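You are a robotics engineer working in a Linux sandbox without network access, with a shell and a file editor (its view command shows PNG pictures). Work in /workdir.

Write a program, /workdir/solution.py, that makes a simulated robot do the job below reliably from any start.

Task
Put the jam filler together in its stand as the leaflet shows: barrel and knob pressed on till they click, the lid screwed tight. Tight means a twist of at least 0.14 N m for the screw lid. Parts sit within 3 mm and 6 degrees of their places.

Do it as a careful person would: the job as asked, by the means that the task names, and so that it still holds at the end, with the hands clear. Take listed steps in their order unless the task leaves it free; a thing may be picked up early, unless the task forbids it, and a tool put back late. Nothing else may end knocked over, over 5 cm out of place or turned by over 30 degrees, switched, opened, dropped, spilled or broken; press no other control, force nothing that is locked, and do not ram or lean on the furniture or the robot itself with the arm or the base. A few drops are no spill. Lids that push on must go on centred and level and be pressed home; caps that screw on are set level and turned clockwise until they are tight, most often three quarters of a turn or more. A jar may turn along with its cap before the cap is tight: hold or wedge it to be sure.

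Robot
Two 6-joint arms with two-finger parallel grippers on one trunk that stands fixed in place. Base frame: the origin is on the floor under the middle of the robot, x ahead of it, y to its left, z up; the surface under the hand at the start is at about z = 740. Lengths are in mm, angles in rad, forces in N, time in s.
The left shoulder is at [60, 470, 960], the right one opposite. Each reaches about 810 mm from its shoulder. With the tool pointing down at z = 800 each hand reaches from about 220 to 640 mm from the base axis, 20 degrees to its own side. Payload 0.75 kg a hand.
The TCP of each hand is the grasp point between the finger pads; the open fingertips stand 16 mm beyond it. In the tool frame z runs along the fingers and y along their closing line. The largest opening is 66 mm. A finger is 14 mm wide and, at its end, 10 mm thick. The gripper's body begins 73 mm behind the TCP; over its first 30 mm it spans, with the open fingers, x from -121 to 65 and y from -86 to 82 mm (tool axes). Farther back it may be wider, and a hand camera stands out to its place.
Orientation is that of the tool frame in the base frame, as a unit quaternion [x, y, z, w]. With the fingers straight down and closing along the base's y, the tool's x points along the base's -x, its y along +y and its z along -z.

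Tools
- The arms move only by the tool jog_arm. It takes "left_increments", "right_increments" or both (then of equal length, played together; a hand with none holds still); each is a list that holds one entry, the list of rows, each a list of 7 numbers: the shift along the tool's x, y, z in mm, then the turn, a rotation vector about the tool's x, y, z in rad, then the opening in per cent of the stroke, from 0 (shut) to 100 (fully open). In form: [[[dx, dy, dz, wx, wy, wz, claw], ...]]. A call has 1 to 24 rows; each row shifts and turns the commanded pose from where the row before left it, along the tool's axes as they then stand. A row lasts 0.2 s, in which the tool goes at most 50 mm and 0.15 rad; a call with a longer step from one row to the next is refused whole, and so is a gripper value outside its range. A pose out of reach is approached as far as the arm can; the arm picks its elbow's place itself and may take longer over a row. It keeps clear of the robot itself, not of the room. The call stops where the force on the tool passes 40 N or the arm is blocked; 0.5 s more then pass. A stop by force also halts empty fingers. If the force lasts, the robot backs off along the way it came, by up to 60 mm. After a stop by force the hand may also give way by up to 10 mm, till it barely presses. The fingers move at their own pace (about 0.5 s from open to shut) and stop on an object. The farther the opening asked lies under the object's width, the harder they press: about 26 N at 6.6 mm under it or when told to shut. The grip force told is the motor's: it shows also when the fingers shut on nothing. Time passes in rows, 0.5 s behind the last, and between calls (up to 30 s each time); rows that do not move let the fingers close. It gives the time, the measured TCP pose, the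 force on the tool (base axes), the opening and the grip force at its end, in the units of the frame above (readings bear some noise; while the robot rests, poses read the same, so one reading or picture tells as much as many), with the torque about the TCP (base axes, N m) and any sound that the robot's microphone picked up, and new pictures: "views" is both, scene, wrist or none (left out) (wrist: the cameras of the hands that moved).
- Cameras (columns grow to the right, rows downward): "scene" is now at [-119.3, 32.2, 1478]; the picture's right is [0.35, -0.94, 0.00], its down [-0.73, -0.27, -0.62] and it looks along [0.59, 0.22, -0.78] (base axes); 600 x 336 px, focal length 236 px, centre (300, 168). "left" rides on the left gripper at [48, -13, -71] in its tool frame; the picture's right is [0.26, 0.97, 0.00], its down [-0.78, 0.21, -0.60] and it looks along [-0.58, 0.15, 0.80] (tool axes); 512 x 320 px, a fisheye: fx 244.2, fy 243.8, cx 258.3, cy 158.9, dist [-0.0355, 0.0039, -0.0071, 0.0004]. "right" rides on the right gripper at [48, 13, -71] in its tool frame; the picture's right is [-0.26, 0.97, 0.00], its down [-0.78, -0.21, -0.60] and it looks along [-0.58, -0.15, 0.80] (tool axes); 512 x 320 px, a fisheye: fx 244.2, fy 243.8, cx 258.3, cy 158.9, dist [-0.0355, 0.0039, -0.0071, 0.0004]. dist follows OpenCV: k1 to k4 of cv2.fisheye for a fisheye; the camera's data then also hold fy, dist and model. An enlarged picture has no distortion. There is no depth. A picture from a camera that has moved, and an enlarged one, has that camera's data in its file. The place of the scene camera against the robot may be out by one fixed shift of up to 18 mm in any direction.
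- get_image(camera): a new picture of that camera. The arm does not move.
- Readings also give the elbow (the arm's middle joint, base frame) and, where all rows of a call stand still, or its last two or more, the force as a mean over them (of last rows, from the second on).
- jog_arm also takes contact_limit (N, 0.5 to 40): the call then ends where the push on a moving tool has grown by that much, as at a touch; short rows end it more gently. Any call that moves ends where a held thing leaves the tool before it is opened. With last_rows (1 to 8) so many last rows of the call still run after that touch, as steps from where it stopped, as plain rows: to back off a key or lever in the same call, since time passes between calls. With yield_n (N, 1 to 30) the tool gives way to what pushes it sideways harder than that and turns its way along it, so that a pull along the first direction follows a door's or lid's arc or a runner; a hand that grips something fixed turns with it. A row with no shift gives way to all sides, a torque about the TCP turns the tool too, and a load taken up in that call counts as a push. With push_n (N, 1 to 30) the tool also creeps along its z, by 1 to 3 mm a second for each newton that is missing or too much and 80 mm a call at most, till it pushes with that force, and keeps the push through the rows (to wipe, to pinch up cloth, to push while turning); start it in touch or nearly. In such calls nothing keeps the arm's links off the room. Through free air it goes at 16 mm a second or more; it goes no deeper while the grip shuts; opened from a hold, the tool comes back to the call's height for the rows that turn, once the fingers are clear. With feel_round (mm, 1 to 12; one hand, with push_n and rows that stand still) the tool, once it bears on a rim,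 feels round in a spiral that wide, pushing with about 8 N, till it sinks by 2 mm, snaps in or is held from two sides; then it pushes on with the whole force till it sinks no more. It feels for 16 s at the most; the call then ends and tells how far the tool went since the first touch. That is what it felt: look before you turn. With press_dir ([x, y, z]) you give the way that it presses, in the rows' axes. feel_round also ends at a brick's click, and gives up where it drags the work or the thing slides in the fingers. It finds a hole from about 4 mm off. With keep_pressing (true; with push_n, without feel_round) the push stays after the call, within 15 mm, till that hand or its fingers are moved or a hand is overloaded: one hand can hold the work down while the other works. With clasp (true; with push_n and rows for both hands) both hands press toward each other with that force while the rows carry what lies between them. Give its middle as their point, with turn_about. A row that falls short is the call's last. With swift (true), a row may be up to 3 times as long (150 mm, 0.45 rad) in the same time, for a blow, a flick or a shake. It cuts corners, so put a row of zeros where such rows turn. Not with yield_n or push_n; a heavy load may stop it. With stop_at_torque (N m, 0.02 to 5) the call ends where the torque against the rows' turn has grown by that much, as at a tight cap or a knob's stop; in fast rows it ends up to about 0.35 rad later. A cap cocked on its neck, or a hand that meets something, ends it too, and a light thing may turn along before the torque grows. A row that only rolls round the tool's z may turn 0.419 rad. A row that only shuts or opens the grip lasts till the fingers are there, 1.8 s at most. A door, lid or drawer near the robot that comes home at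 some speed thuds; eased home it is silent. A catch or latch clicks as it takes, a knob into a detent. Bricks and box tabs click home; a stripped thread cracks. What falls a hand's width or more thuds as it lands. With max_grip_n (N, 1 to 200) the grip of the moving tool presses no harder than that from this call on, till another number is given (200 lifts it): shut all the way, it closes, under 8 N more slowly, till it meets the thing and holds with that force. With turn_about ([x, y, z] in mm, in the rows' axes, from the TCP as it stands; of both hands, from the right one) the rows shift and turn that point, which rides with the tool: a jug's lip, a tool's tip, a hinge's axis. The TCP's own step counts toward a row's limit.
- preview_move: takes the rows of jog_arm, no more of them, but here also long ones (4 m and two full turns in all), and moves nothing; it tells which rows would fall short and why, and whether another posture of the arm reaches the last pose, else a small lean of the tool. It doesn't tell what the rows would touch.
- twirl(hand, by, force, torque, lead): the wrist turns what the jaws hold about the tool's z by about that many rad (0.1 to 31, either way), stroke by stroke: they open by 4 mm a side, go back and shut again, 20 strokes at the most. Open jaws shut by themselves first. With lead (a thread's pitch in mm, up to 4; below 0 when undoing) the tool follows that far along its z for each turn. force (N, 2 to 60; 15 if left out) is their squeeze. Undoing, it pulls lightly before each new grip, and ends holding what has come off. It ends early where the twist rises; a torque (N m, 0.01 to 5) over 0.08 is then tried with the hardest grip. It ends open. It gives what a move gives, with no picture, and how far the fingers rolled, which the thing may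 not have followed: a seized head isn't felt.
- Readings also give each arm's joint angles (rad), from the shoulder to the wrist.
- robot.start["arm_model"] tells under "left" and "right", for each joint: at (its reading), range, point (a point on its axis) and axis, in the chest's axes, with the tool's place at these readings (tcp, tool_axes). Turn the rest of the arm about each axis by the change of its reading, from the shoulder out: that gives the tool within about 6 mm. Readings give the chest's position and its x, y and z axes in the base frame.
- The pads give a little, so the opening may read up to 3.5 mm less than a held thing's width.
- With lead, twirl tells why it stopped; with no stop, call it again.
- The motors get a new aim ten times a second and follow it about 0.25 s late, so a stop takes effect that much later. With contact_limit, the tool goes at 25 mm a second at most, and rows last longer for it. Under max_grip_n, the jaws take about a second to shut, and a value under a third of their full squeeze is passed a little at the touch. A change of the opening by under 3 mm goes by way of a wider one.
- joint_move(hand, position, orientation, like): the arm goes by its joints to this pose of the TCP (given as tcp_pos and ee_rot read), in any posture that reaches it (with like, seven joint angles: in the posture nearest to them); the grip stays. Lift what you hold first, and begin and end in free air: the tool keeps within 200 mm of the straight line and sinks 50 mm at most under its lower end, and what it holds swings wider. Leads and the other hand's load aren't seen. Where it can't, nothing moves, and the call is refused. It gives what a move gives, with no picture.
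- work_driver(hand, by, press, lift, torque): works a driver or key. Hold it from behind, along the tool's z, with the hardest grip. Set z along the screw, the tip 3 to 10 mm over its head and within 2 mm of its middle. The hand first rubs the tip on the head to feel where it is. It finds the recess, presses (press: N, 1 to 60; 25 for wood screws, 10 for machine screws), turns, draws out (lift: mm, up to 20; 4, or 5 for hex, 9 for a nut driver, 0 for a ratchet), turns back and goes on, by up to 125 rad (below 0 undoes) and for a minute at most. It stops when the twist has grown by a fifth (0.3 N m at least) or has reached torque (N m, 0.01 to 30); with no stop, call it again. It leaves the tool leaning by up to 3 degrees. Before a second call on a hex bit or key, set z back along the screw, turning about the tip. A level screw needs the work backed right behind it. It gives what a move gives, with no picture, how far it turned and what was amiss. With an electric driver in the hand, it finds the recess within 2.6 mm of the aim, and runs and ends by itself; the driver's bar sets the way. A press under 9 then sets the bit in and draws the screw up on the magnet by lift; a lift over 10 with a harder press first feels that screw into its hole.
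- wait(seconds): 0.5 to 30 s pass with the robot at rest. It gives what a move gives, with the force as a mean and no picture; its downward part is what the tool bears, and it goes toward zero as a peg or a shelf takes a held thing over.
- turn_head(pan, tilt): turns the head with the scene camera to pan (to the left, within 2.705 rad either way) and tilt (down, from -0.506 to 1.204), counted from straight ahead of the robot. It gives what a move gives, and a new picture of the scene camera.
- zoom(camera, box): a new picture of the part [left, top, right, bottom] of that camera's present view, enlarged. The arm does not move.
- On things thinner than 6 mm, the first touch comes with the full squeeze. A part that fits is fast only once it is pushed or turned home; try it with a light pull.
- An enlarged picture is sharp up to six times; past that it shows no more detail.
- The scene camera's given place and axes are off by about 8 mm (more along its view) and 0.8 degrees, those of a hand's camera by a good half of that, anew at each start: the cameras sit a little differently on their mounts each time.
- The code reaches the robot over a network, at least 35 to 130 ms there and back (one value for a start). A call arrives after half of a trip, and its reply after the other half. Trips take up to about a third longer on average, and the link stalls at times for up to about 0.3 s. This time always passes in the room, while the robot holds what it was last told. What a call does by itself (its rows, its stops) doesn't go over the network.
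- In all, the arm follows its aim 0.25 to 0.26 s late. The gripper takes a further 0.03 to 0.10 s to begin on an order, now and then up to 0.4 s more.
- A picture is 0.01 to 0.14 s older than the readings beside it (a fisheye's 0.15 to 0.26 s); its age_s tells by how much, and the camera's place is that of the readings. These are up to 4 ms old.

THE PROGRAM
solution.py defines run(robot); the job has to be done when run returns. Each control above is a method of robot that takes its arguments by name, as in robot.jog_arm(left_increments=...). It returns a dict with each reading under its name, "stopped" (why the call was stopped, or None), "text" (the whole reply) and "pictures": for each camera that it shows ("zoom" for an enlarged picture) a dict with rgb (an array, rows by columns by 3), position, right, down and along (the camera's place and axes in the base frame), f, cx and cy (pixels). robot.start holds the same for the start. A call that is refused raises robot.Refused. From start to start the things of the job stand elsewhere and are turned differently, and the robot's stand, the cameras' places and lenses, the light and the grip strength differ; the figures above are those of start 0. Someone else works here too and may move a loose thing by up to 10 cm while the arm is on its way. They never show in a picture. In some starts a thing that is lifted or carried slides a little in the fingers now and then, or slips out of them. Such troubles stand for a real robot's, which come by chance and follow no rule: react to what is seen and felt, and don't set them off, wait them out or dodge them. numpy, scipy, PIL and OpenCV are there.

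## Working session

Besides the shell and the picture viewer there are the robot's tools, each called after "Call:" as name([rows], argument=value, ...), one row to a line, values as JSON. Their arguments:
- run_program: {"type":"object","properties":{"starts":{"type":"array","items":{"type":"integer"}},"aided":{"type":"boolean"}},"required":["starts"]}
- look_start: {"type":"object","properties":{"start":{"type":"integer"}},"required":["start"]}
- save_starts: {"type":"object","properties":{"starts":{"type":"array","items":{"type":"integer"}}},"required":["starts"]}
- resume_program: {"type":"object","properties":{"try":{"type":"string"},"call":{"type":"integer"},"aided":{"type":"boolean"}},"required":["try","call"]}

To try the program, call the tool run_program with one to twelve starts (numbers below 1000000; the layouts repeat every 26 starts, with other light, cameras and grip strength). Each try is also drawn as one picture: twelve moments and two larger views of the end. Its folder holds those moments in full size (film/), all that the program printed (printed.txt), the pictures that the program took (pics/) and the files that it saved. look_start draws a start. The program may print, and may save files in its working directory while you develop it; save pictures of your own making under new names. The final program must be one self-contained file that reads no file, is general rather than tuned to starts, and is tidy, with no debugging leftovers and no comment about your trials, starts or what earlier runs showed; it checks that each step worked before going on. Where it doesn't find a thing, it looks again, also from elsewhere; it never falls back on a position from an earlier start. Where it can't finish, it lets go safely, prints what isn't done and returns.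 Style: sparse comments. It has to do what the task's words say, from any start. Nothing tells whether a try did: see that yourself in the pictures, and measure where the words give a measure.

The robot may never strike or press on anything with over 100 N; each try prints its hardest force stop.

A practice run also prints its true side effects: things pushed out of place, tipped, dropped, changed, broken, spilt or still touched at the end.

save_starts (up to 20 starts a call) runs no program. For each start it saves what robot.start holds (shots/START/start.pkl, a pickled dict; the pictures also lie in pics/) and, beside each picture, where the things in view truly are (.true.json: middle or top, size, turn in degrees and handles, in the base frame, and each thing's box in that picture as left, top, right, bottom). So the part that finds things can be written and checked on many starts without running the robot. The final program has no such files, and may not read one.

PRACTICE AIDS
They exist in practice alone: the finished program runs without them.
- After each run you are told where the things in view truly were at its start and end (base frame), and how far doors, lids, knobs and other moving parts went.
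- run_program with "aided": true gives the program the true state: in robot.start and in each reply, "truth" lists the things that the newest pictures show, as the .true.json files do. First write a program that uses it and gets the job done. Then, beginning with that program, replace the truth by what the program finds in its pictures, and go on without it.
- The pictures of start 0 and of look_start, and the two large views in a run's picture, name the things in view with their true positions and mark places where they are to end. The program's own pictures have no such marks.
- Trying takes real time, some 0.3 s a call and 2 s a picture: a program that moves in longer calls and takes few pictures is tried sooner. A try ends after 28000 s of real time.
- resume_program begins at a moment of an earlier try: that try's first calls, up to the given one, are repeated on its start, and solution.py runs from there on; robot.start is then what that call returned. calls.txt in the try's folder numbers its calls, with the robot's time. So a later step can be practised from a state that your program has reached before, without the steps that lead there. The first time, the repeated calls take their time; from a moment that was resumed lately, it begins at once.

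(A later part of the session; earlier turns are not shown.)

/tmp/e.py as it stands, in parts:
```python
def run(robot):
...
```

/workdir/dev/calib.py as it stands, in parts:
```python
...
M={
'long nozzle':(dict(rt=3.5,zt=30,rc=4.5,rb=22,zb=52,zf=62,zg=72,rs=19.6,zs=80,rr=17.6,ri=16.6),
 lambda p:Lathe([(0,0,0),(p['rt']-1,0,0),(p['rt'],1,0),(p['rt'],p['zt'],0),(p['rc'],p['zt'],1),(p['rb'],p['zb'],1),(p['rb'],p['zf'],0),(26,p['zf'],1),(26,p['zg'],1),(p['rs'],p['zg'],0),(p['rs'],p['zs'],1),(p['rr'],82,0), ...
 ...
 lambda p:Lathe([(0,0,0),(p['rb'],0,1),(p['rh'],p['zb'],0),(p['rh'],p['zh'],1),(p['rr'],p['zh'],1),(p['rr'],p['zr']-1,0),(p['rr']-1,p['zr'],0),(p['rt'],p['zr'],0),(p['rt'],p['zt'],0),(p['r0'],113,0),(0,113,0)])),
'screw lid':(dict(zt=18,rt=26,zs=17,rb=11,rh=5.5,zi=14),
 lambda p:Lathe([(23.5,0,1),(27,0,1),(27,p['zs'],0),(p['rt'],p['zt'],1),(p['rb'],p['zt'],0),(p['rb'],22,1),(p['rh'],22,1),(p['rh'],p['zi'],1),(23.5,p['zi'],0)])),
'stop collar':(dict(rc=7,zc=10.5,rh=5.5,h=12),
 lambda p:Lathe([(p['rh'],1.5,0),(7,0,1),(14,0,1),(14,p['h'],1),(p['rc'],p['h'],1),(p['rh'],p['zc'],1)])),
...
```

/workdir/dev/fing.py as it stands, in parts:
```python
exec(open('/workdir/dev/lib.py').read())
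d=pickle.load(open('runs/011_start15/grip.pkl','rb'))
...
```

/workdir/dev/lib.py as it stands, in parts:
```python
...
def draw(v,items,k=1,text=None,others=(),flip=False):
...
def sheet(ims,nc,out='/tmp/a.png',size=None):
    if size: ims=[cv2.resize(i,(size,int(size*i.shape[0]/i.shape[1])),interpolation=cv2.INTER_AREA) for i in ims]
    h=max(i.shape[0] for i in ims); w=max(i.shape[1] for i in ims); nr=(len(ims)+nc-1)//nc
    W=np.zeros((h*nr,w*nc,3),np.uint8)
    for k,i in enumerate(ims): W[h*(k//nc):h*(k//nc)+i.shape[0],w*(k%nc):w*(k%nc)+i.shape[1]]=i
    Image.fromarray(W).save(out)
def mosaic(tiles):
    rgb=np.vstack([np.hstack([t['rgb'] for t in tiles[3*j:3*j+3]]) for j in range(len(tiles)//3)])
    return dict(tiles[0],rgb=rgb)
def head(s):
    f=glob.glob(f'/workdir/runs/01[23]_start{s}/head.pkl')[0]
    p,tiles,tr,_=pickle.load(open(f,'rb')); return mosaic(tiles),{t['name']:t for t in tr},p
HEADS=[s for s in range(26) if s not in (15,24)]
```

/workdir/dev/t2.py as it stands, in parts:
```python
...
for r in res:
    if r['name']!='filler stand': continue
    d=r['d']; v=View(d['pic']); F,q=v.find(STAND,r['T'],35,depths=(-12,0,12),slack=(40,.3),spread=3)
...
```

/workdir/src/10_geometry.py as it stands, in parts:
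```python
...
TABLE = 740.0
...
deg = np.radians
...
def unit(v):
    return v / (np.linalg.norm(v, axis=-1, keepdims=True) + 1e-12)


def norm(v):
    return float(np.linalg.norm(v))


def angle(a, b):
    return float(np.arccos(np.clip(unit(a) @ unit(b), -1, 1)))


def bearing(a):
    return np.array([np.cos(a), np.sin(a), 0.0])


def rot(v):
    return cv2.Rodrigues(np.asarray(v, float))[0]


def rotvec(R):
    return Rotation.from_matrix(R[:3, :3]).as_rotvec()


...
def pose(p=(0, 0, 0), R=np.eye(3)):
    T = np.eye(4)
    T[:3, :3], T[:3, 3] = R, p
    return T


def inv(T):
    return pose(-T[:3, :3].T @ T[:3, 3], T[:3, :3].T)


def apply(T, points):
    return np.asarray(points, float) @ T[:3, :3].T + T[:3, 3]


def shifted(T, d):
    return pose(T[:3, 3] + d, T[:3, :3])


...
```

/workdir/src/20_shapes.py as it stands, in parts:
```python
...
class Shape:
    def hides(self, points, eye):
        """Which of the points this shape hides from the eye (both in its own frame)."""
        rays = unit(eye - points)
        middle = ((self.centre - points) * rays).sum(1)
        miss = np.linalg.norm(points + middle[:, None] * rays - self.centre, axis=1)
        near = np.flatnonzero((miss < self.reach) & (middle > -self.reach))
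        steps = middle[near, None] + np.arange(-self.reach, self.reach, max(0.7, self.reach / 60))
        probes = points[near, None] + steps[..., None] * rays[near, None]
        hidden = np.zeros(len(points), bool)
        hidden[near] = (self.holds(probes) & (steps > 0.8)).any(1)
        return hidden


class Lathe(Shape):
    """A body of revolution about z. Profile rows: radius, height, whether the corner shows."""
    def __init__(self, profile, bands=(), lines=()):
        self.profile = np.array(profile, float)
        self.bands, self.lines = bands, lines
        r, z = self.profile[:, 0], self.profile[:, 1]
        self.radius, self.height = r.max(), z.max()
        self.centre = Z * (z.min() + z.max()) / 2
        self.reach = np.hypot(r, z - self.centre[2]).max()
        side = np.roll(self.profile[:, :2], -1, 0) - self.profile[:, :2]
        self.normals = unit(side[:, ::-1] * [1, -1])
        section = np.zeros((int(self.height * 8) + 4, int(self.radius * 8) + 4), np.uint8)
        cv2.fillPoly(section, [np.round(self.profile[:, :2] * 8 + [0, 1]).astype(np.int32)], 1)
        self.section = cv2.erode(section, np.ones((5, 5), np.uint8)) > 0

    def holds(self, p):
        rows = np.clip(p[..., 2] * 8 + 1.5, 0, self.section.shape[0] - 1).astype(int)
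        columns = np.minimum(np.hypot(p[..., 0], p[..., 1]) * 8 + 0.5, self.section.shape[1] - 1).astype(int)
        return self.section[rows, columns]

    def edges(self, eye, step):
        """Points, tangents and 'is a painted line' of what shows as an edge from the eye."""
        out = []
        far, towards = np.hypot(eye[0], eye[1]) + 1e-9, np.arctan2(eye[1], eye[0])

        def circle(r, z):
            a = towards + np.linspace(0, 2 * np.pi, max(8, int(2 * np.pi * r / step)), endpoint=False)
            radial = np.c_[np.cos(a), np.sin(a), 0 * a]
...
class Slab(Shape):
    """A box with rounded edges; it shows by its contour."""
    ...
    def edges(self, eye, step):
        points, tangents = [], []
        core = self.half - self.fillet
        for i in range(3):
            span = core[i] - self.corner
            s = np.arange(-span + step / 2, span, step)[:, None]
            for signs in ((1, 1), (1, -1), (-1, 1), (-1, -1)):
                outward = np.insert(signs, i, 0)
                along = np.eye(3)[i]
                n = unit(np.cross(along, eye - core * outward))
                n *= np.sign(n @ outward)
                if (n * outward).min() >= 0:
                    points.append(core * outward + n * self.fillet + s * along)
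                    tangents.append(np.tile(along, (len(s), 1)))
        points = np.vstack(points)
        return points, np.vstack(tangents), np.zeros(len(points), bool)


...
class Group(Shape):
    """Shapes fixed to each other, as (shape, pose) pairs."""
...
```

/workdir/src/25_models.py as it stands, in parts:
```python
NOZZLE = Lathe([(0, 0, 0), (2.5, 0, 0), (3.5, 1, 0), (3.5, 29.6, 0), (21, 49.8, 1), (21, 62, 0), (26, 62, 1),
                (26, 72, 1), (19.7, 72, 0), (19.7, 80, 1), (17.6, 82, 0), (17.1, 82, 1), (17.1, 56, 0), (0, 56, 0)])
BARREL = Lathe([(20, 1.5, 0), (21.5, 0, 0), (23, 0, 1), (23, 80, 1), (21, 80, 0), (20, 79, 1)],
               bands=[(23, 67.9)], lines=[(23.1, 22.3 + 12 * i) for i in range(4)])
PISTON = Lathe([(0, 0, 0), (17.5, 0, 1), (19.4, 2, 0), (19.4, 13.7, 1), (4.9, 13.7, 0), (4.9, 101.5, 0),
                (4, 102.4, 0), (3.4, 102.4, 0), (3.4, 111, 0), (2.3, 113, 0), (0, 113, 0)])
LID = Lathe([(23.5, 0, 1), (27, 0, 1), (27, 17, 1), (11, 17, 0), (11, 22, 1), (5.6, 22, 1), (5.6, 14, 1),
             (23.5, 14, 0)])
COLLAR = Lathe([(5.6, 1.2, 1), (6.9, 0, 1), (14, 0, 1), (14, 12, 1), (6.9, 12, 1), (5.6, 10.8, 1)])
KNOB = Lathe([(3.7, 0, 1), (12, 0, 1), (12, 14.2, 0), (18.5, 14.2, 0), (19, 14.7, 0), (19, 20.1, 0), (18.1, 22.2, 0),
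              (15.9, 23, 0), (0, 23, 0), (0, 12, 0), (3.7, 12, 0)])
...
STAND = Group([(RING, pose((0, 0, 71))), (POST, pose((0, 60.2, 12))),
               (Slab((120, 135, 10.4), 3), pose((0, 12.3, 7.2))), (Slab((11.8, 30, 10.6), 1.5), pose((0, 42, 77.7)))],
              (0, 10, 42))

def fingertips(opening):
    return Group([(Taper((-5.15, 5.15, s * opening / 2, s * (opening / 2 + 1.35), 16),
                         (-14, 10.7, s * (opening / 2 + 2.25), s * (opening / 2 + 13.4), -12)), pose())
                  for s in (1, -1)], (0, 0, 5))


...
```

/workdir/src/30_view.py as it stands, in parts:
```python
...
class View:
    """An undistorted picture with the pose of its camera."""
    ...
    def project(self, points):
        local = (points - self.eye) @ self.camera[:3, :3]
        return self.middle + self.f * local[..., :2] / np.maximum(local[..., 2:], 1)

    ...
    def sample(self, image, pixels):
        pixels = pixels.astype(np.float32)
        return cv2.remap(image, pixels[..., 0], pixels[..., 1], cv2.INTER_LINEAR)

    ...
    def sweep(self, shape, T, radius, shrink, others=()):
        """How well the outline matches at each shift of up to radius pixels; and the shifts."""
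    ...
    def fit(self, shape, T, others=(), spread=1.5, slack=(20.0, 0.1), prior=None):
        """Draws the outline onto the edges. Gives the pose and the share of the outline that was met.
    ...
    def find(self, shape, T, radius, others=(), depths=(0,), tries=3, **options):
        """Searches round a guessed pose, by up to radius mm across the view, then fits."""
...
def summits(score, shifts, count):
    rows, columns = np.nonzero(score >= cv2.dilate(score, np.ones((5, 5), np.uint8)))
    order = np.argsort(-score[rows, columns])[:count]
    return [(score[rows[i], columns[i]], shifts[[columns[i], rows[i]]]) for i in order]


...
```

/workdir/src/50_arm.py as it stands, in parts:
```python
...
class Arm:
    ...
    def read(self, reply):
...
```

View /tmp/a.png

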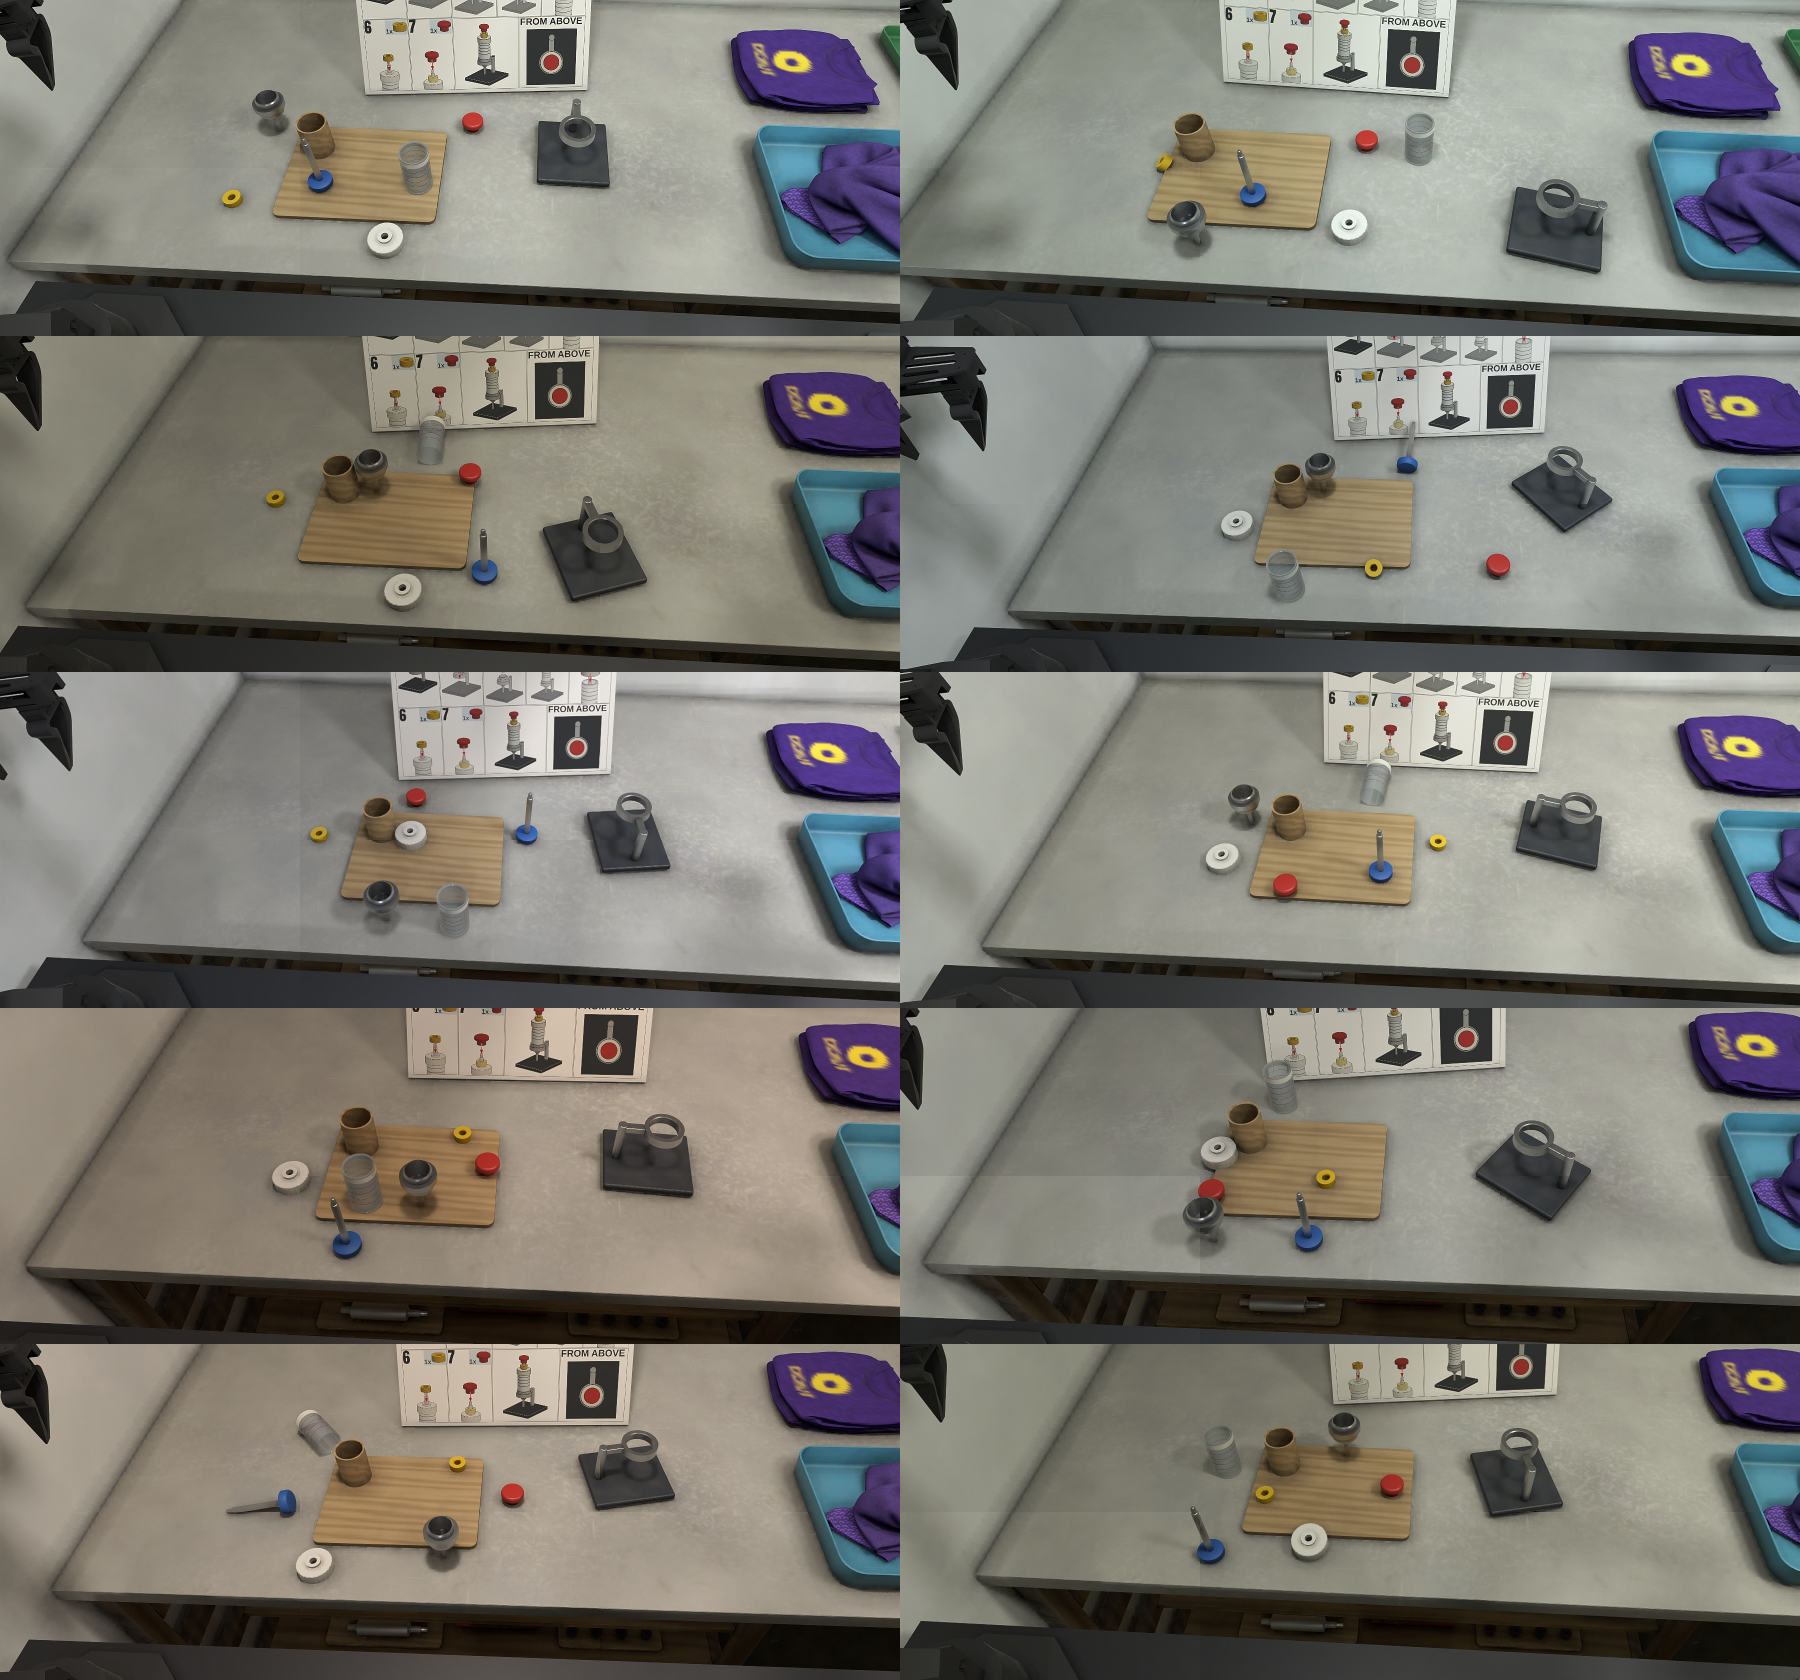

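```bash
cd /workdir; python3 - <<'E'
s=open('src/20_shapes.py').read()
s=s.replace('''        self.section = cv2.erode(section, np.ones((5, 5), np.uint8)) > 0
''','''        self.section = cv2.erode(section, np.ones((5, 5), np.uint8)) > 0
        solid = np.maximum.accumulate(section[1:-2:4, ::-1], 1)[:, ::-1][:, ::4]
        outside = np.pad(1 - solid, ((200, 200), (0, 200)), constant_values=1)
        self.distances = cv2.distanceTransform(outside, cv2.DIST_L2, cv2.DIST_MASK_PRECISE) / 2

    def gap(self, p):
        rows = np.clip(p[..., 2] * 2 + 200.5, 0, self.distances.shape[0] - 1).astype(int)
        columns = np.minimum(np.hypot(p[..., 0], p[..., 1]) * 2 + 0.5, self.distances.shape[1] - 1).astype(int)
        return self.distances[rows, columns]

    def rims(self):
        """Points round every corner of the profile."""
        return np.array([r * bearing(a) + Z * z for r, z, _ in self.profile for a in deg(np.arange(0, 360, 15))])
''')
s=s.replace('''    def holds(self, p):
        return np.linalg.norm(np.maximum(abs(p) - self.half + self.fillet, 0), axis=-1) < self.fillet - 0.3
''','''    def gap(self, p):
        beyond = abs(p) - self.half + self.fillet
        return np.linalg.norm(np.maximum(beyond, 0), axis=-1) + np.minimum(beyond.max(-1), 0) - self.fillet

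    def holds(self, p):
        return self.gap(p) < -0.3
''')
s=s.replace('''    def hides(self, points, eye):
        return np.any([s.hides''','''    def gap(self, p):
        return np.min([s.gap(apply(inv(T), p)) for s, T in self.members], 0)

    def hides(self, points, eye):
        return np.any([s.hides''')
s=s.replace('''        points = np.vstack(points)
        return points, np.vstack(tangents), np.zeros(len(points), bool)
''','''        points = np.vstack(points + [np.zeros((0, 3))])
        return points, np.vstack(tangents + [points[:0]]), np.zeros(len(points), bool)
''')
open('src/20_shapes.py','w').write(s)
s=open('src/25_models.py').read()
s=s.replace('''

def fingertips''','''CUP = Lathe([(0, 0, 0), (26, 0, 1), (26, 66, 1), (23, 66, 1), (23, 3, 0), (0, 3, 0)])
BOARD = Group([(Slab((190, 260, 9), 1, 8), pose((0, 0, 4.5))), (CUP, pose((55, 90, 9)))], (0, 0, 9))
LEAFLET = Group([(Slab((3, 420, 282), 1), pose(R=rot(Y * deg(20))) @ pose((1.5, 0, 141)))], (0, 0, 0))


def fingertips''',1)
open('src/25_models.py','w').write(s)
E
cat > dev/t4.py <<'E'
exec(open('/workdir/dev/lib.py').read())
ims=[]; res=[]
for s in HEADS[:12]:
    m,t,p=head(s); v=View(m)
    b=t['drying board']; T=pose((*b['centre'][:2],740),rot(Z*deg(b['yaw']+90)))
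    slab=Group(BOARD.members[:1],(0,0,9))
    T1,q=v.find(slab,T,50,spread=4,slack=(20,0.03)); T1,q=v.fit(slab,T1,spread=2,slack=(20,0.03))
    C,qc=v.find(CUP,T1@pose((55,90,9)),25,slack=(30,0.01))
    # slide along the ray onto the board
    c=apply(C,CUP.centre); r=unit(c-v.eye); loc=lambda x: apply(inv(T1),x)
    k=(9+33-loc(c)[2])/(T1[:3,2]@r)
    print(s,b['size'],round(q,2),T1[:3,3]-T[:3,3],np.degrees(rotvec(T1@inv(T))),round(qc,2),loc(c),loc(c+k*r))
    items=[(slab,T1),(CUP,C)]
    if 'filler leaflet' in t:
        l=t['filler leaflet']; L=pose((*l['centre'][:2],740),rot(Z*deg(l['yaw']+90)))@pose((-96,0,0))
        L=T1@inv(T)@L
        L1,ql=v.find(LEAFLET,L,20,spread=4,slack=(10,0.05)); print('   leaflet',l['size'],round(ql,2),(inv(L)@L1)[:3,3],np.degrees(rotvec(inv(L)@L1))); items.append((LEAFLET,L1))
    ims.append(draw(v,items)[0:560,400:1500])
sheet(ims[:3],1)
E
python3 dev/t4.py
```

```text
Traceback (most recent call last):
  File "/workdir/dev/t4.py", line 5, in <module>
    b=t['drying board']; T=pose((*b['centre'][:2],740),rot(Z*deg(b['yaw']+90)))
      ~^^^^^^^^^^^^^^^^
KeyError: 'drying board'
```

View /tmp/a.png

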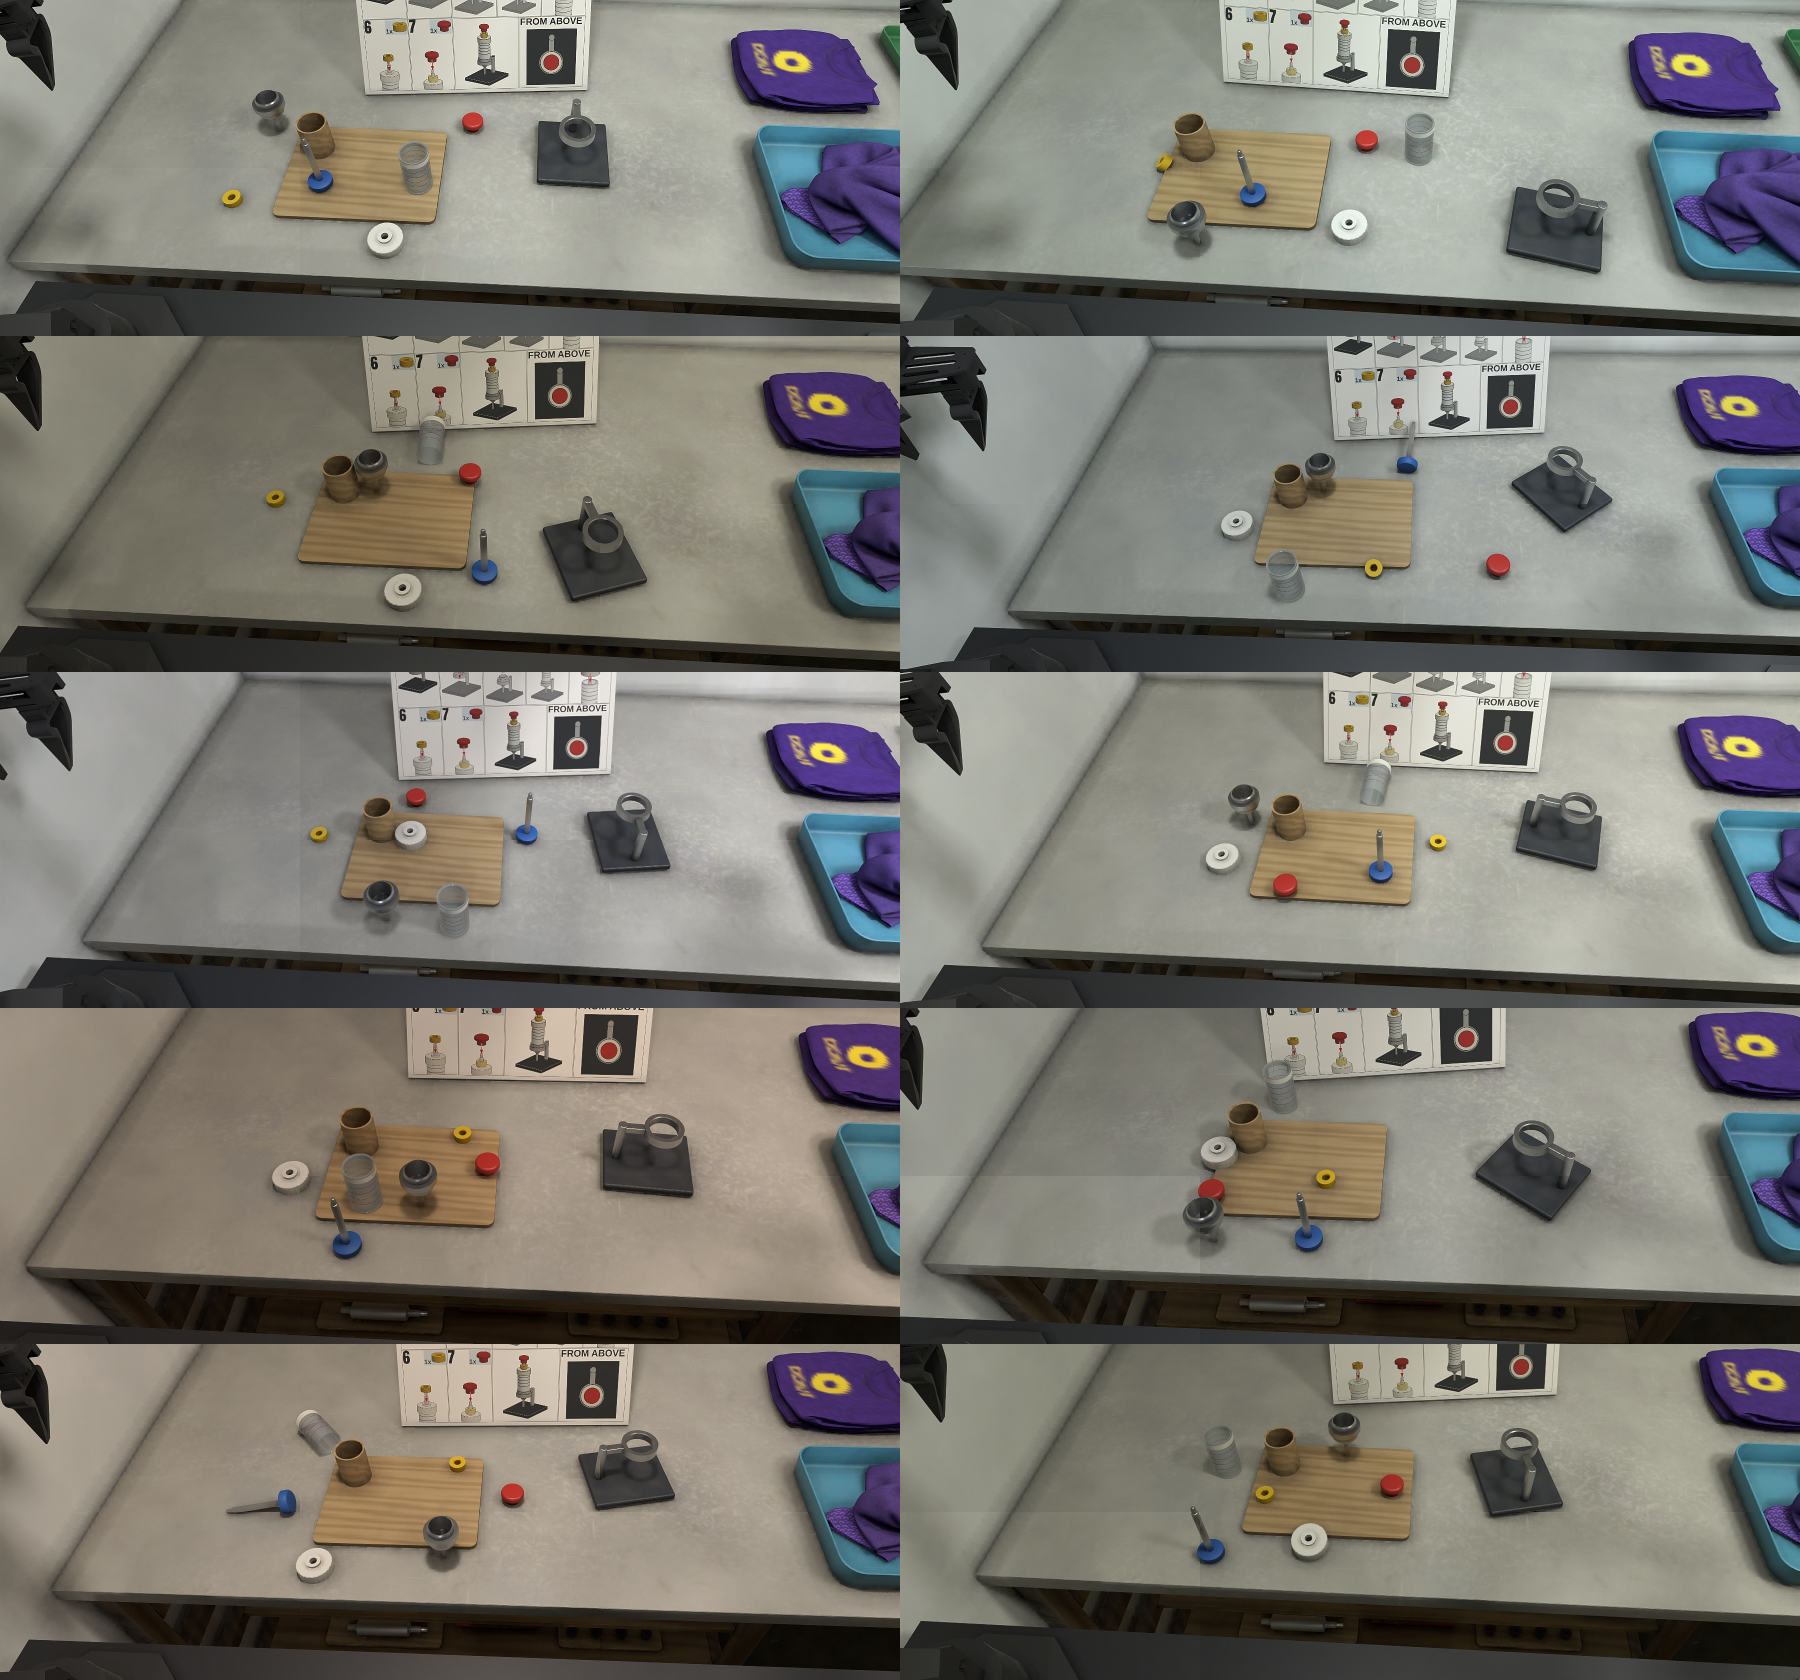

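```bash
cd /workdir; python3 - <<'E'
s=open('dev/lib.py').read()
s=s.replace("return mosaic(tiles),{t['name']:t for t in tr},p","tr=[t for c in ('scene','left','right') for t in json.load(open(f'/workdir/shots/{s}/pics/000_{c}.true.json'))['things']]+tr+(_ or [])\n    return mosaic(tiles),{t['name']:t for t in tr},p")
open('dev/lib.py','w').write(s)
E
python3 dev/t4.py
```

```text
0 [260.0, 190.0, 75.0] 0.76 [ 33.24  -3.57 -13.51] [1.09 1.29 0.97] 0.71 [65.09 93.65 18.58] [41.64 85.39 42.  ]
1 [260.0, 190.0, 75.0] 0.87 [5.48 0.73 7.72] [-0.01 -0.3  -0.05] 0.69 [65.79 96.75 16.88] [44.11 84.74 42.  ]
2 [260.0, 190.0, 75.0] 0.8 [-0.5  -7.42 -3.5 ] [-0.35 -0.29  0.92] 0.75 [64.06 94.32 19.91] [45.28 84.33 42.  ]
   leaflet [420.0, 193.0, 265.0] 0.8 [ 1.51 -2.08  3.1 ] [-0.8   4.46 -1.27]
3 [260.0, 190.0, 75.0] 0.68 [  5.42 -16.53  -1.58] [ 0.81 -0.26  0.12] 0.75 [64.85 95.91 19.21] [45.46 84.56 42.  ]
4 [260.0, 190.0, 75.0] 0.75 [ -1.29  10.61 -16.79] [-0.36  0.43  0.66] 0.74 [68.79 94.   18.13] [45.05 84.31 42.  ]
5 [260.0, 190.0, 75.0] 0.82 [-0.99  3.57  8.34] [0.64 1.59 0.86] 0.76 [62.47 93.89 19.4 ] [41.86 84.95 42.  ]
6 [260.0, 190.0, 75.0] 0.65 [-2.47  3.25 25.69] [ 1.14  0.38 -0.39] 0.59 [59.73 93.42 22.16] [42.16 85.35 42.  ]
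7 [260.0, 190.0, 75.0] 0.79 [-8.45  5.64  5.66] [-0.39  0.54 -0.41] 0.69 [66.7  95.09 17.12] [45.12 84.4  42.  ]
8 [260.0, 190.0, 75.0] 0.73 [ -0.96 -17.91  -9.9 ] [-0.89  0.23  0.49] 0.69 [69.77 94.38 12.32] [44.45 85.13 42.  ]
   leaflet [420.0, 193.0, 265.0] 0.93 [ 0.26 -1.49  5.09] [-0.57  8.26 -0.07]
9 [260.0, 190.0, 75.0] 0.79 [-6.51 -2.41 -5.42] [ 0.05  1.05 -0.29] 0.72 [71.17 97.17 11.  ] [44.22 84.67 42.  ]
   leaflet [420.0, 193.0, 265.0] 0.9 [ 3.14 -0.74  2.99] [-0.2   8.21  0.07]
10 [260.0, 190.0, 75.0] 0.76 [-9.4  -1.8   4.12] [0.95 0.74 0.16] 0.54 [68.51 93.61 14.76] [44.88 85.11 42.  ]
   leaflet [420.0, 193.0, 265.0] 0.96 [-0.67 -0.44  5.53] [-0.34  8.47 -0.32]
11 [260.0, 190.0, 75.0] 0.8 [ 2.63 17.99 17.32] [ 0.59 -0.21  0.28] 0.77 [67.21 93.47 16.46] [44.89 84.61 42.  ]
```

```bash
cd /workdir; python3 - <<'E'
s=open('src/25_models.py').read()
s=s.replace("CUP = Lathe([(0, 0, 0), (26, 0, 1), (26, 66, 1), (23, 66, 1), (23, 3, 0), (0, 3, 0)])","CUP = Lathe([(0, 0, 0), (25, 0, 1), (25, 66, 1), (22, 66, 1), (22, 3, 0), (0, 3, 0)])")
s=s.replace("BOARD = Group([(Slab((190, 260, 9), 1, 8), pose((0, 0, 4.5))), (CUP, pose((55, 90, 9)))], (0, 0, 9))","PLANK = Group([(Slab((190, 260, 9), 1, 8), pose((0, 0, 4.5)))], (0, 0, 9))\nBOARD = Group([(PLANK, pose()), (CUP, pose((45, 85, 9)))], (0, 0, 9))")
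s=s.replace("Slab((3, 420, 282), 1), pose(R=rot(Y * deg(20))) @ pose((1.5, 0, 141)))","Slab((3, 420, 297), 1), pose(R=rot(Y * deg(28.5))) @ pose((1.5, 0, 150)))")
open('src/25_models.py','w').write(s)
E
cat > src/35_things.py <<'E'
# ---------------------------------------------------------------- things

class Thing:
    """Something on the counter: its shape, colour, the height of its coloured middle, and its pose if known."""

    def __init__(self, name, shape, colour=None, heart=0.0):
        self.name, self.shape, self.colour, self.heart = name, shape, colour, Z * heart
        self.pose = None

    def attitudes(self):
        yield [rot(Z * a) for a in deg(np.arange(0, 360, 12))]


class Part(Thing):
    """A round part. lying is its tilt on its side; grips are (height, width); seat is its height in the stand."""

    def __init__(self, name, shape, colour, heart, lying, grips, seat):
        super().__init__(name, shape, colour, heart)
        self.lying, self.grips, self.seat = deg(lying), grips, seat
        self.rims = shape.rims()

    def attitudes(self):
        """Sets of likely turns, the likeliest first."""
        def leaning(tilts, count):
            return [rot(bearing(a) * tilt) for tilt in tilts for a in np.arange(count) * 2 * np.pi / count]

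        yield [np.eye(3)]
        if self.shape.height < 30:
            yield leaning(deg([15, 30, 45]), 8) + leaning([self.lying], 16) + [rot(X * np.pi)]
        else:
            yield leaning([self.lying], 24) + [rot(X * np.pi)]

    @property
    def tilt(self):
        return angle(self.pose[:3, 2], Z)


COLOURS = {
    "wood": lambda r, g, b: (r > 1.45 * b) & (r < 2.6 * b) & (g > 0.6 * r) & (g < 0.9 * r),
    "dark": lambda r, g, b: (np.maximum(r, b) < 0.62) & (b < 1.45 * g) & (r < 1.25 * b),
    "red": lambda r, g, b: (r > 2 * g) & (r > 2 * b) & (r > 0.4),
    "yellow": lambda r, g, b: (g > 2.4 * b) & (g > 0.6 * r) & (r > 0.5),
    "blue": lambda r, g, b: (b > 1.8 * r) & (b > 1.3 * g) & (g > 1.25 * r),
    "white": lambda r, g, b: np.minimum(np.minimum(r, g), b) > 1.17,
}


class Counter:
    """What is known of the counter, and how to find things on it in a picture."""

    def __init__(self):
        self.leaflet = Thing("leaflet", LEAFLET)
        self.board = Thing("board", BOARD, "wood", 9)
        self.stand = Thing("stand", STAND, "dark", 12)
        self.nozzle = Part("nozzle", NOZZLE, None, 55, 70, [(69, 52)], 23)
        self.barrel = Part("barrel", BARREL, None, 40, 90, [(64, 46), (45, 46)], 95)
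        self.piston = Part("piston", PISTON, "blue", 8, 99, [(88, 9.8), (55, 9.8), (30, 9.8)], 105)
        self.lid = Part("lid", LID, "white", 14, 90, [(11, 54)], 161)
        self.collar = Part("collar", COLLAR, "yellow", 7, 90, [(9.5, 28)], 183)
        self.knob = Part("knob", KNOB, "red", 18, 63, [(18, 38)], 207)
        self.parts = [self.nozzle, self.barrel, self.piston, self.lid, self.collar, self.knob]
        self.built = []
        self.edge = None

    def placed(self, without=()):
        return [t for t in [self.leaflet, self.board, self.stand] + self.parts
                if t.pose is not None and t not in without]

    def bodies(self, without=()):
        return [(t.shape, t.pose) for t in self.placed(without)]

    def inland(self, points):
        """How far these points are from the counter's front edge."""
        return points[..., 0] - np.polyval(self.edge, points[..., 1])

    def ground(self, points, margin=0.0):
        """The height of the counter or the board under these points."""
        local = abs(apply(inv(self.board.pose), points)[..., :2])
        return TABLE + 9.0 * (local < np.array([95, 130]) + margin).all(-1)

    def hover(self, thing, T):
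        """How high the thing would be over what bears it."""
        if not isinstance(thing, Part):
            return T[2, 3] - TABLE
        points = apply(T, thing.rims)
        heights = points[:, 2] - self.ground(points) + 1000 * (self.inland(points) < 0)
        return heights.min() % 1000 if heights.min() > 500 else heights.min()

    def grounded(self, thing, T, eye):
        """The pose moved along the line of sight till it rests."""
        ray = unit(apply(T, thing.shape.centre) - eye)
        for _ in range(2):
            T = shifted(T, ray * self.hover(thing, T) / -ray[2])
        return T

    def is_free(self, thing, T):
        """Whether the thing could be there, given the others."""
        centre = apply(T, thing.heart)
        before_leaflet = self.leaflet.pose is None or not (
            (p := apply(inv(self.leaflet.pose), centre))[0] > 0 and abs(p[1]) < 260)
        clear = all(t.shape.gap(apply(inv(t.pose), centre + Z * 3)) > 2 for t in self.placed([thing]))
        return clear and before_leaflet and self.inland(centre) > -25


class Overview:
    """A picture of the counter, with its colours measured against the counter's own."""

    CELL = 2.0
    CORNER = np.array([190.0, -430.0])
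    GRID = np.stack(np.meshgrid(np.arange(190, 800, CELL), np.arange(-430, 620, CELL), indexing="ij"), -1)

    def __init__(self, view, counter):
        self.view, self.counter = view, counter
        middle = self.plan(view.rgb, TABLE)[90:220, 60:460].reshape(-1, 3)
        self.colours = view.rgb / np.median(middle[middle.sum(1) > 0], 0).astype(np.float32)

    def plan(self, image, height):
        """The image as seen from above, if all it shows lay at that height."""
        return self.view.sample(image, self.view.project(np.insert(self.GRID, 2, height, -1)))

    def front_edge(self):
        grey = cv2.blur(self.plan(self.colours, TABLE).max(2), (9, 1))
        drop = np.minimum(grey[2:] - grey[:-2], 0.25)
        beyond = cv2.blur(np.minimum(grey, 1), (1, 15), anchor=(0, 14))[:-2]
        columns = np.arange(80, 480, 4)
        score = (drop * (beyond < 0.75))[:, columns]
        y = self.GRID[0, columns, 1]
        lines = [(slope, x) for slope in np.arange(-0.15, 0.15, 0.005) for x in range(225, 400, 2)]
        rows = np.array([(slope * y + x - self.CORNER[0]) / self.CELL - 0.5 for slope, x in lines]).astype(int)
        return lines[score[rows.clip(0), np.arange(len(y))].mean(1).argmax()]

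    def seeds(self, thing):
        """Where the thing's colour shows on the counter; without a colour, a grid of places."""
        height = TABLE + 4 + min(thing.heart[2], 25)
        if thing.colour is None:
            grid = np.insert(self.GRID[10:270:45, 35::45].reshape(-1, 2), 2, height, -1)
            return [(p, 62) for p in grid if self.counter.inland(p) > -45]
        mask = COLOURS[thing.colour](*cv2.split(self.plan(self.colours, height)))
        mask &= self.counter.inland(self.GRID) > (0 if thing.colour == "dark" else -20)
        large = not isinstance(thing, Part)
        mask = cv2.morphologyEx(mask.astype(np.uint8), cv2.MORPH_OPEN, np.ones((13, 13) if large else (2, 2)))
        _, _, stats, centres = cv2.connectedComponentsWithStats(mask)
        blobs = [(np.append(self.CORNER + c[::-1] * self.CELL, height), s[4]) for s, c in zip(stats[1:], centres[1:])]
        blobs = [b for b in blobs if b[1] > (600 if large else 12) and self.counter.is_free(thing, pose(b[0] - thing.heart))]
        return [(p, 45 if large else 18) for p, _ in sorted(blobs, key=lambda b: -b[1])[:4]]

    def find_leaflet(self):
        guesses = [pose((x, y, TABLE), rot(Z * a)) for x in (620, 680) for y in (-40, 40, 120)
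                   for a in deg(np.arange(-12, 13, 3))]
        return self.best(self.counter.leaflet, [(T, 55) for T in guesses], 4)

    def best(self, thing, guesses, keep):
        """Sweeps round each guess, fits the most promising and gives the best pose with its quality."""
        view, counter, shape = self.view, self.counter, thing.shape
        large = not isinstance(thing, Part)
        peaks = []
        for T, radius in guesses:
            centre = apply(T, shape.centre)
            scale, pixel = view.scale(centre), view.project(centre)
            if (abs(pixel - view.size / 2) > view.size / 2 + radius * scale).any():
                continue
            score, shifts = view.sweep(shape, T, radius * scale, max(2, round(scale * (2.5 if large else 1.2))))
            for value, shift in summits(score, shifts, 2):
                ray = view.ray(pixel + shift)
                peaks.append((value, shifted(T, view.eye + ray * (centre[2] - view.eye[2]) / ray[2] - centre)))
        found = []
        for _, T in sorted(peaks, key=lambda peak: -peak[0]):
            if thing is counter.leaflet or counter.is_free(thing, T):
                others = [b for b in counter.bodies([thing, counter.leaflet]) if not large]
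                slack = (15, 0.02) if large else (10, 0.02 if T[2, 2] > 0.99 else 0.15)
                for spread in (4, 1.5) if large else (1.5,):
                    T, quality = view.fit(shape, T, others, spread, slack)
                found.append((T, quality))
                if len(found) == keep:
                    break
        return max(found, key=lambda f: f[1], default=(None, 0.0))

    def find(self, thing):
        seeds = self.seeds(thing)
        best = (None, 0.0)
        for rank, attitudes in enumerate(thing.attitudes()):
            guesses = [(self.counter.grounded(thing, pose(p - R @ thing.heart, R), self.view.eye), radius)
                       for p, radius in seeds for R in attitudes]
            T, quality = self.best(thing, guesses, 6)
            if quality > best[1] + 0.05 * rank:
                best = (T, quality)
        return best


E
cat > dev/t5.py <<'E'
exec(open('/workdir/dev/lib.py').read())
NAMES=dict(board='drying board',stand='filler stand',nozzle='long nozzle',barrel='barrel',piston='piston',lid='screw lid',collar='stop collar',knob='knob')
ims=[]
for s in (map(int,sys.argv[1:]) if sys.argv[1:] else HEADS):
    m,t,p=head(s); v=View(m); c=Counter(); o=Overview(v,c); t0=time.time()
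    c.edge=o.front_edge(); c.leaflet.pose,q=o.find_leaflet()
    line=f'{s:2d} e{c.edge[1]} lf{q:.2f} '; items=[(LEAFLET,c.leaflet.pose)]; base=None
    for th in (c.board,c.stand,c.knob,c.collar,c.piston,c.lid,c.nozzle,c.barrel):
        T,q=o.find(th)
        if T is None: line+=f'{th.name} NONE '; continue
        items.append((th.shape,T))
        th.pose=c.grounded(th,T,v.eye); tr=t[NAMES[th.name]]
        cen=apply(th.pose,th.shape.centre if th.name!='stand' else (0,12,0)); e=cen[:2]-tr['centre'][:2]
        if base is None: base=e
        e=norm(e-base); tilt=np.degrees(angle(T[:3,2],Z))
        bad=e>13 or abs(tilt-tr['tilt'])>12
        if th.name=='stand': bad|=abs((np.degrees(np.arctan2(T[1,0],T[0,0]))-tr['yaw']+180)%360-180)>4
        line+=f"{th.name[:2]}{q:.2f}"+(f"[e{e:.0f} t{tilt:.0f}/{tr['tilt']:.0f}]" if bad or tr['tilt']>3 else '')+('!! ' if bad else ' ')
    print(line,f'{time.time()-t0:.0f}s',flush=True)
    ims.append(draw(v,items)[60:660,350:1600])
sheet(ims[:4],1)
E
timeout 570 python3 dev/t5.py
```

```text
 0 e319 lf0.99 bo0.22 st0.85[e64 t1/0]!! kn0.88[e67 t1/0]!! co0.68[e67 t27/26]!! pi0.88[e66 t0/0]!! li0.78[e75 t0/0]!! no0.54[e64 t174/0]!! ba0.63[e69 t88/90]!!  32sTraceback (most recent call last):
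  File "/workdir/dev/t5.py", line 9, in <module>
    T,q=o.find(th)
        ~~~~~~^^^^
  File "/workdir/src/35_things.py", line 182, in find
    guesses = [(self.counter.grounded(thing, pose(p - R @ thing.heart, R), self.view.eye), radius)
                ~~~~~~~~~~~~~~~~~~~~~^^^^^^^^^^^^^^^^^^^^^^^^^^^^^^^^^^^^^^^^^^^^^^^^^^^^
  File "/workdir/src/35_things.py", line 93, in grounded
    T = shifted(T, ray * self.hover(thing, T) / -ray[2])
                         ~~~~~~~~~~^^^^^^^^^^
  File "/workdir/src/35_things.py", line 86, in hover
    heights = points[:, 2] - self.ground(points) + 1000 * (self.inland(points) < 0)
                             ~~~~~~~~~~~^^^^^^^^
  File "/workdir/src/35_things.py", line 78, in ground
    local = abs(apply(inv(self.board.pose), points)[..., :2])
                      ~~~^^^^^^^^^^^^^^^^^
  File "/workdir/src/10_geometry.py", line 57, in inv
    return pose(-T[:3, :3].T @ T[:3, 3], T[:3, :3].T)
                 ~^^^^^^^^
TypeError: 'NoneType' object is not subscriptable
```

```bash
cd /workdir; python3 - <<'E'
exec(open('/workdir/dev/lib.py').read())
ims=[]
for s in (0,1,14,7):
    m,t,p=head(s); v=View(m); c=Counter(); o=Overview(v,c)
    P=o.plan(o.colours,749); im=np.clip(P*130,0,255).astype(np.uint8); mk=im.copy()//3
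    for n,col in dict(wood=(150,90,0),dark=(90,0,90),red=(255,0,0),yellow=(255,255,0),blue=(0,80,255),white=(255,255,255)).items():
        mk[COLOURS[n](*cv2.split(P))]=col
    ims+=[np.ascontiguousarray(im[::-1,::-1]),np.ascontiguousarray(mk[::-1,::-1])]
    b=t['drying board']['centre']; i,j=((np.array(b[:2])-o.CORNER)/2).astype(int); print(np.percentile(P[i-30:i+30,j-40:j+20].reshape(-1,3),[10,50,90],axis=0))
sheet(ims,2)
import cProfile,pstats
c.edge=o.front_edge(); c.board.pose=pose((440,200,740))
cProfile.run('o.find(c.barrel)','/tmp/p'); pstats.Stats('/tmp/p').sort_stats('cumtime').print_stats(14)
E
```

```text
[[0.97 0.86 0.66]
 [1.04 0.94 0.74]
 [1.1  1.01 0.8 ]]
[[0.81 0.79 0.63]
 [0.98 0.89 0.7 ]
 [1.04 0.95 0.76]]
[[0.45 0.43 0.4 ]
 [1.05 0.91 0.71]
 [1.15 1.01 0.8 ]]
[[0.9  0.84 0.64]
 [0.99 0.93 0.73]
 [1.07 1.01 0.8 ]]
Mon Dec 21 10:32:10 2026    /tmp/p

         2994368 function calls (2994231 primitive calls) in 18.499 seconds

   Ordered by: cumulative time
   List reduced from 220 to 14 due to restriction <14>

   ncalls  tottime  percall  cumtime  percall filename:lineno(function)
        1    0.000    0.000   18.499   18.499 {built-in method builtins.exec}
        1    0.001    0.001   18.499   18.499 <string>:1(<module>)
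        1    0.013    0.013   18.499   18.499 /workdir/src/35_things.py:178(find)
        2    0.120    0.060   18.021    9.011 /workdir/src/35_things.py:152(best)
     1716    0.393    0.000   14.576    0.008 /workdir/src/30_view.py:63(sweep)
     1836    0.342    0.000   13.899    0.008 /workdir/src/30_view.py:50(outline)
     1836    1.198    0.001    6.562    0.004 /workdir/src/20_shapes.py:50(edges)
     2076    2.894    0.001    6.476    0.003 /workdir/src/20_shapes.py:4(hides)
    20196    0.783    0.000    3.446    0.000 /workdir/src/20_shapes.py:55(circle)
     1956    2.435    0.001    2.693    0.001 /workdir/src/20_shapes.py:45(holds)
       12    0.030    0.002    2.553    0.213 /workdir/src/30_view.py:100(fit)
     3432    1.405    0.000    1.405    0.000 {matchTemplate}
   102155    1.251    0.000    1.251    0.000 {method 'reduce' of 'numpy.ufunc' objects}
```

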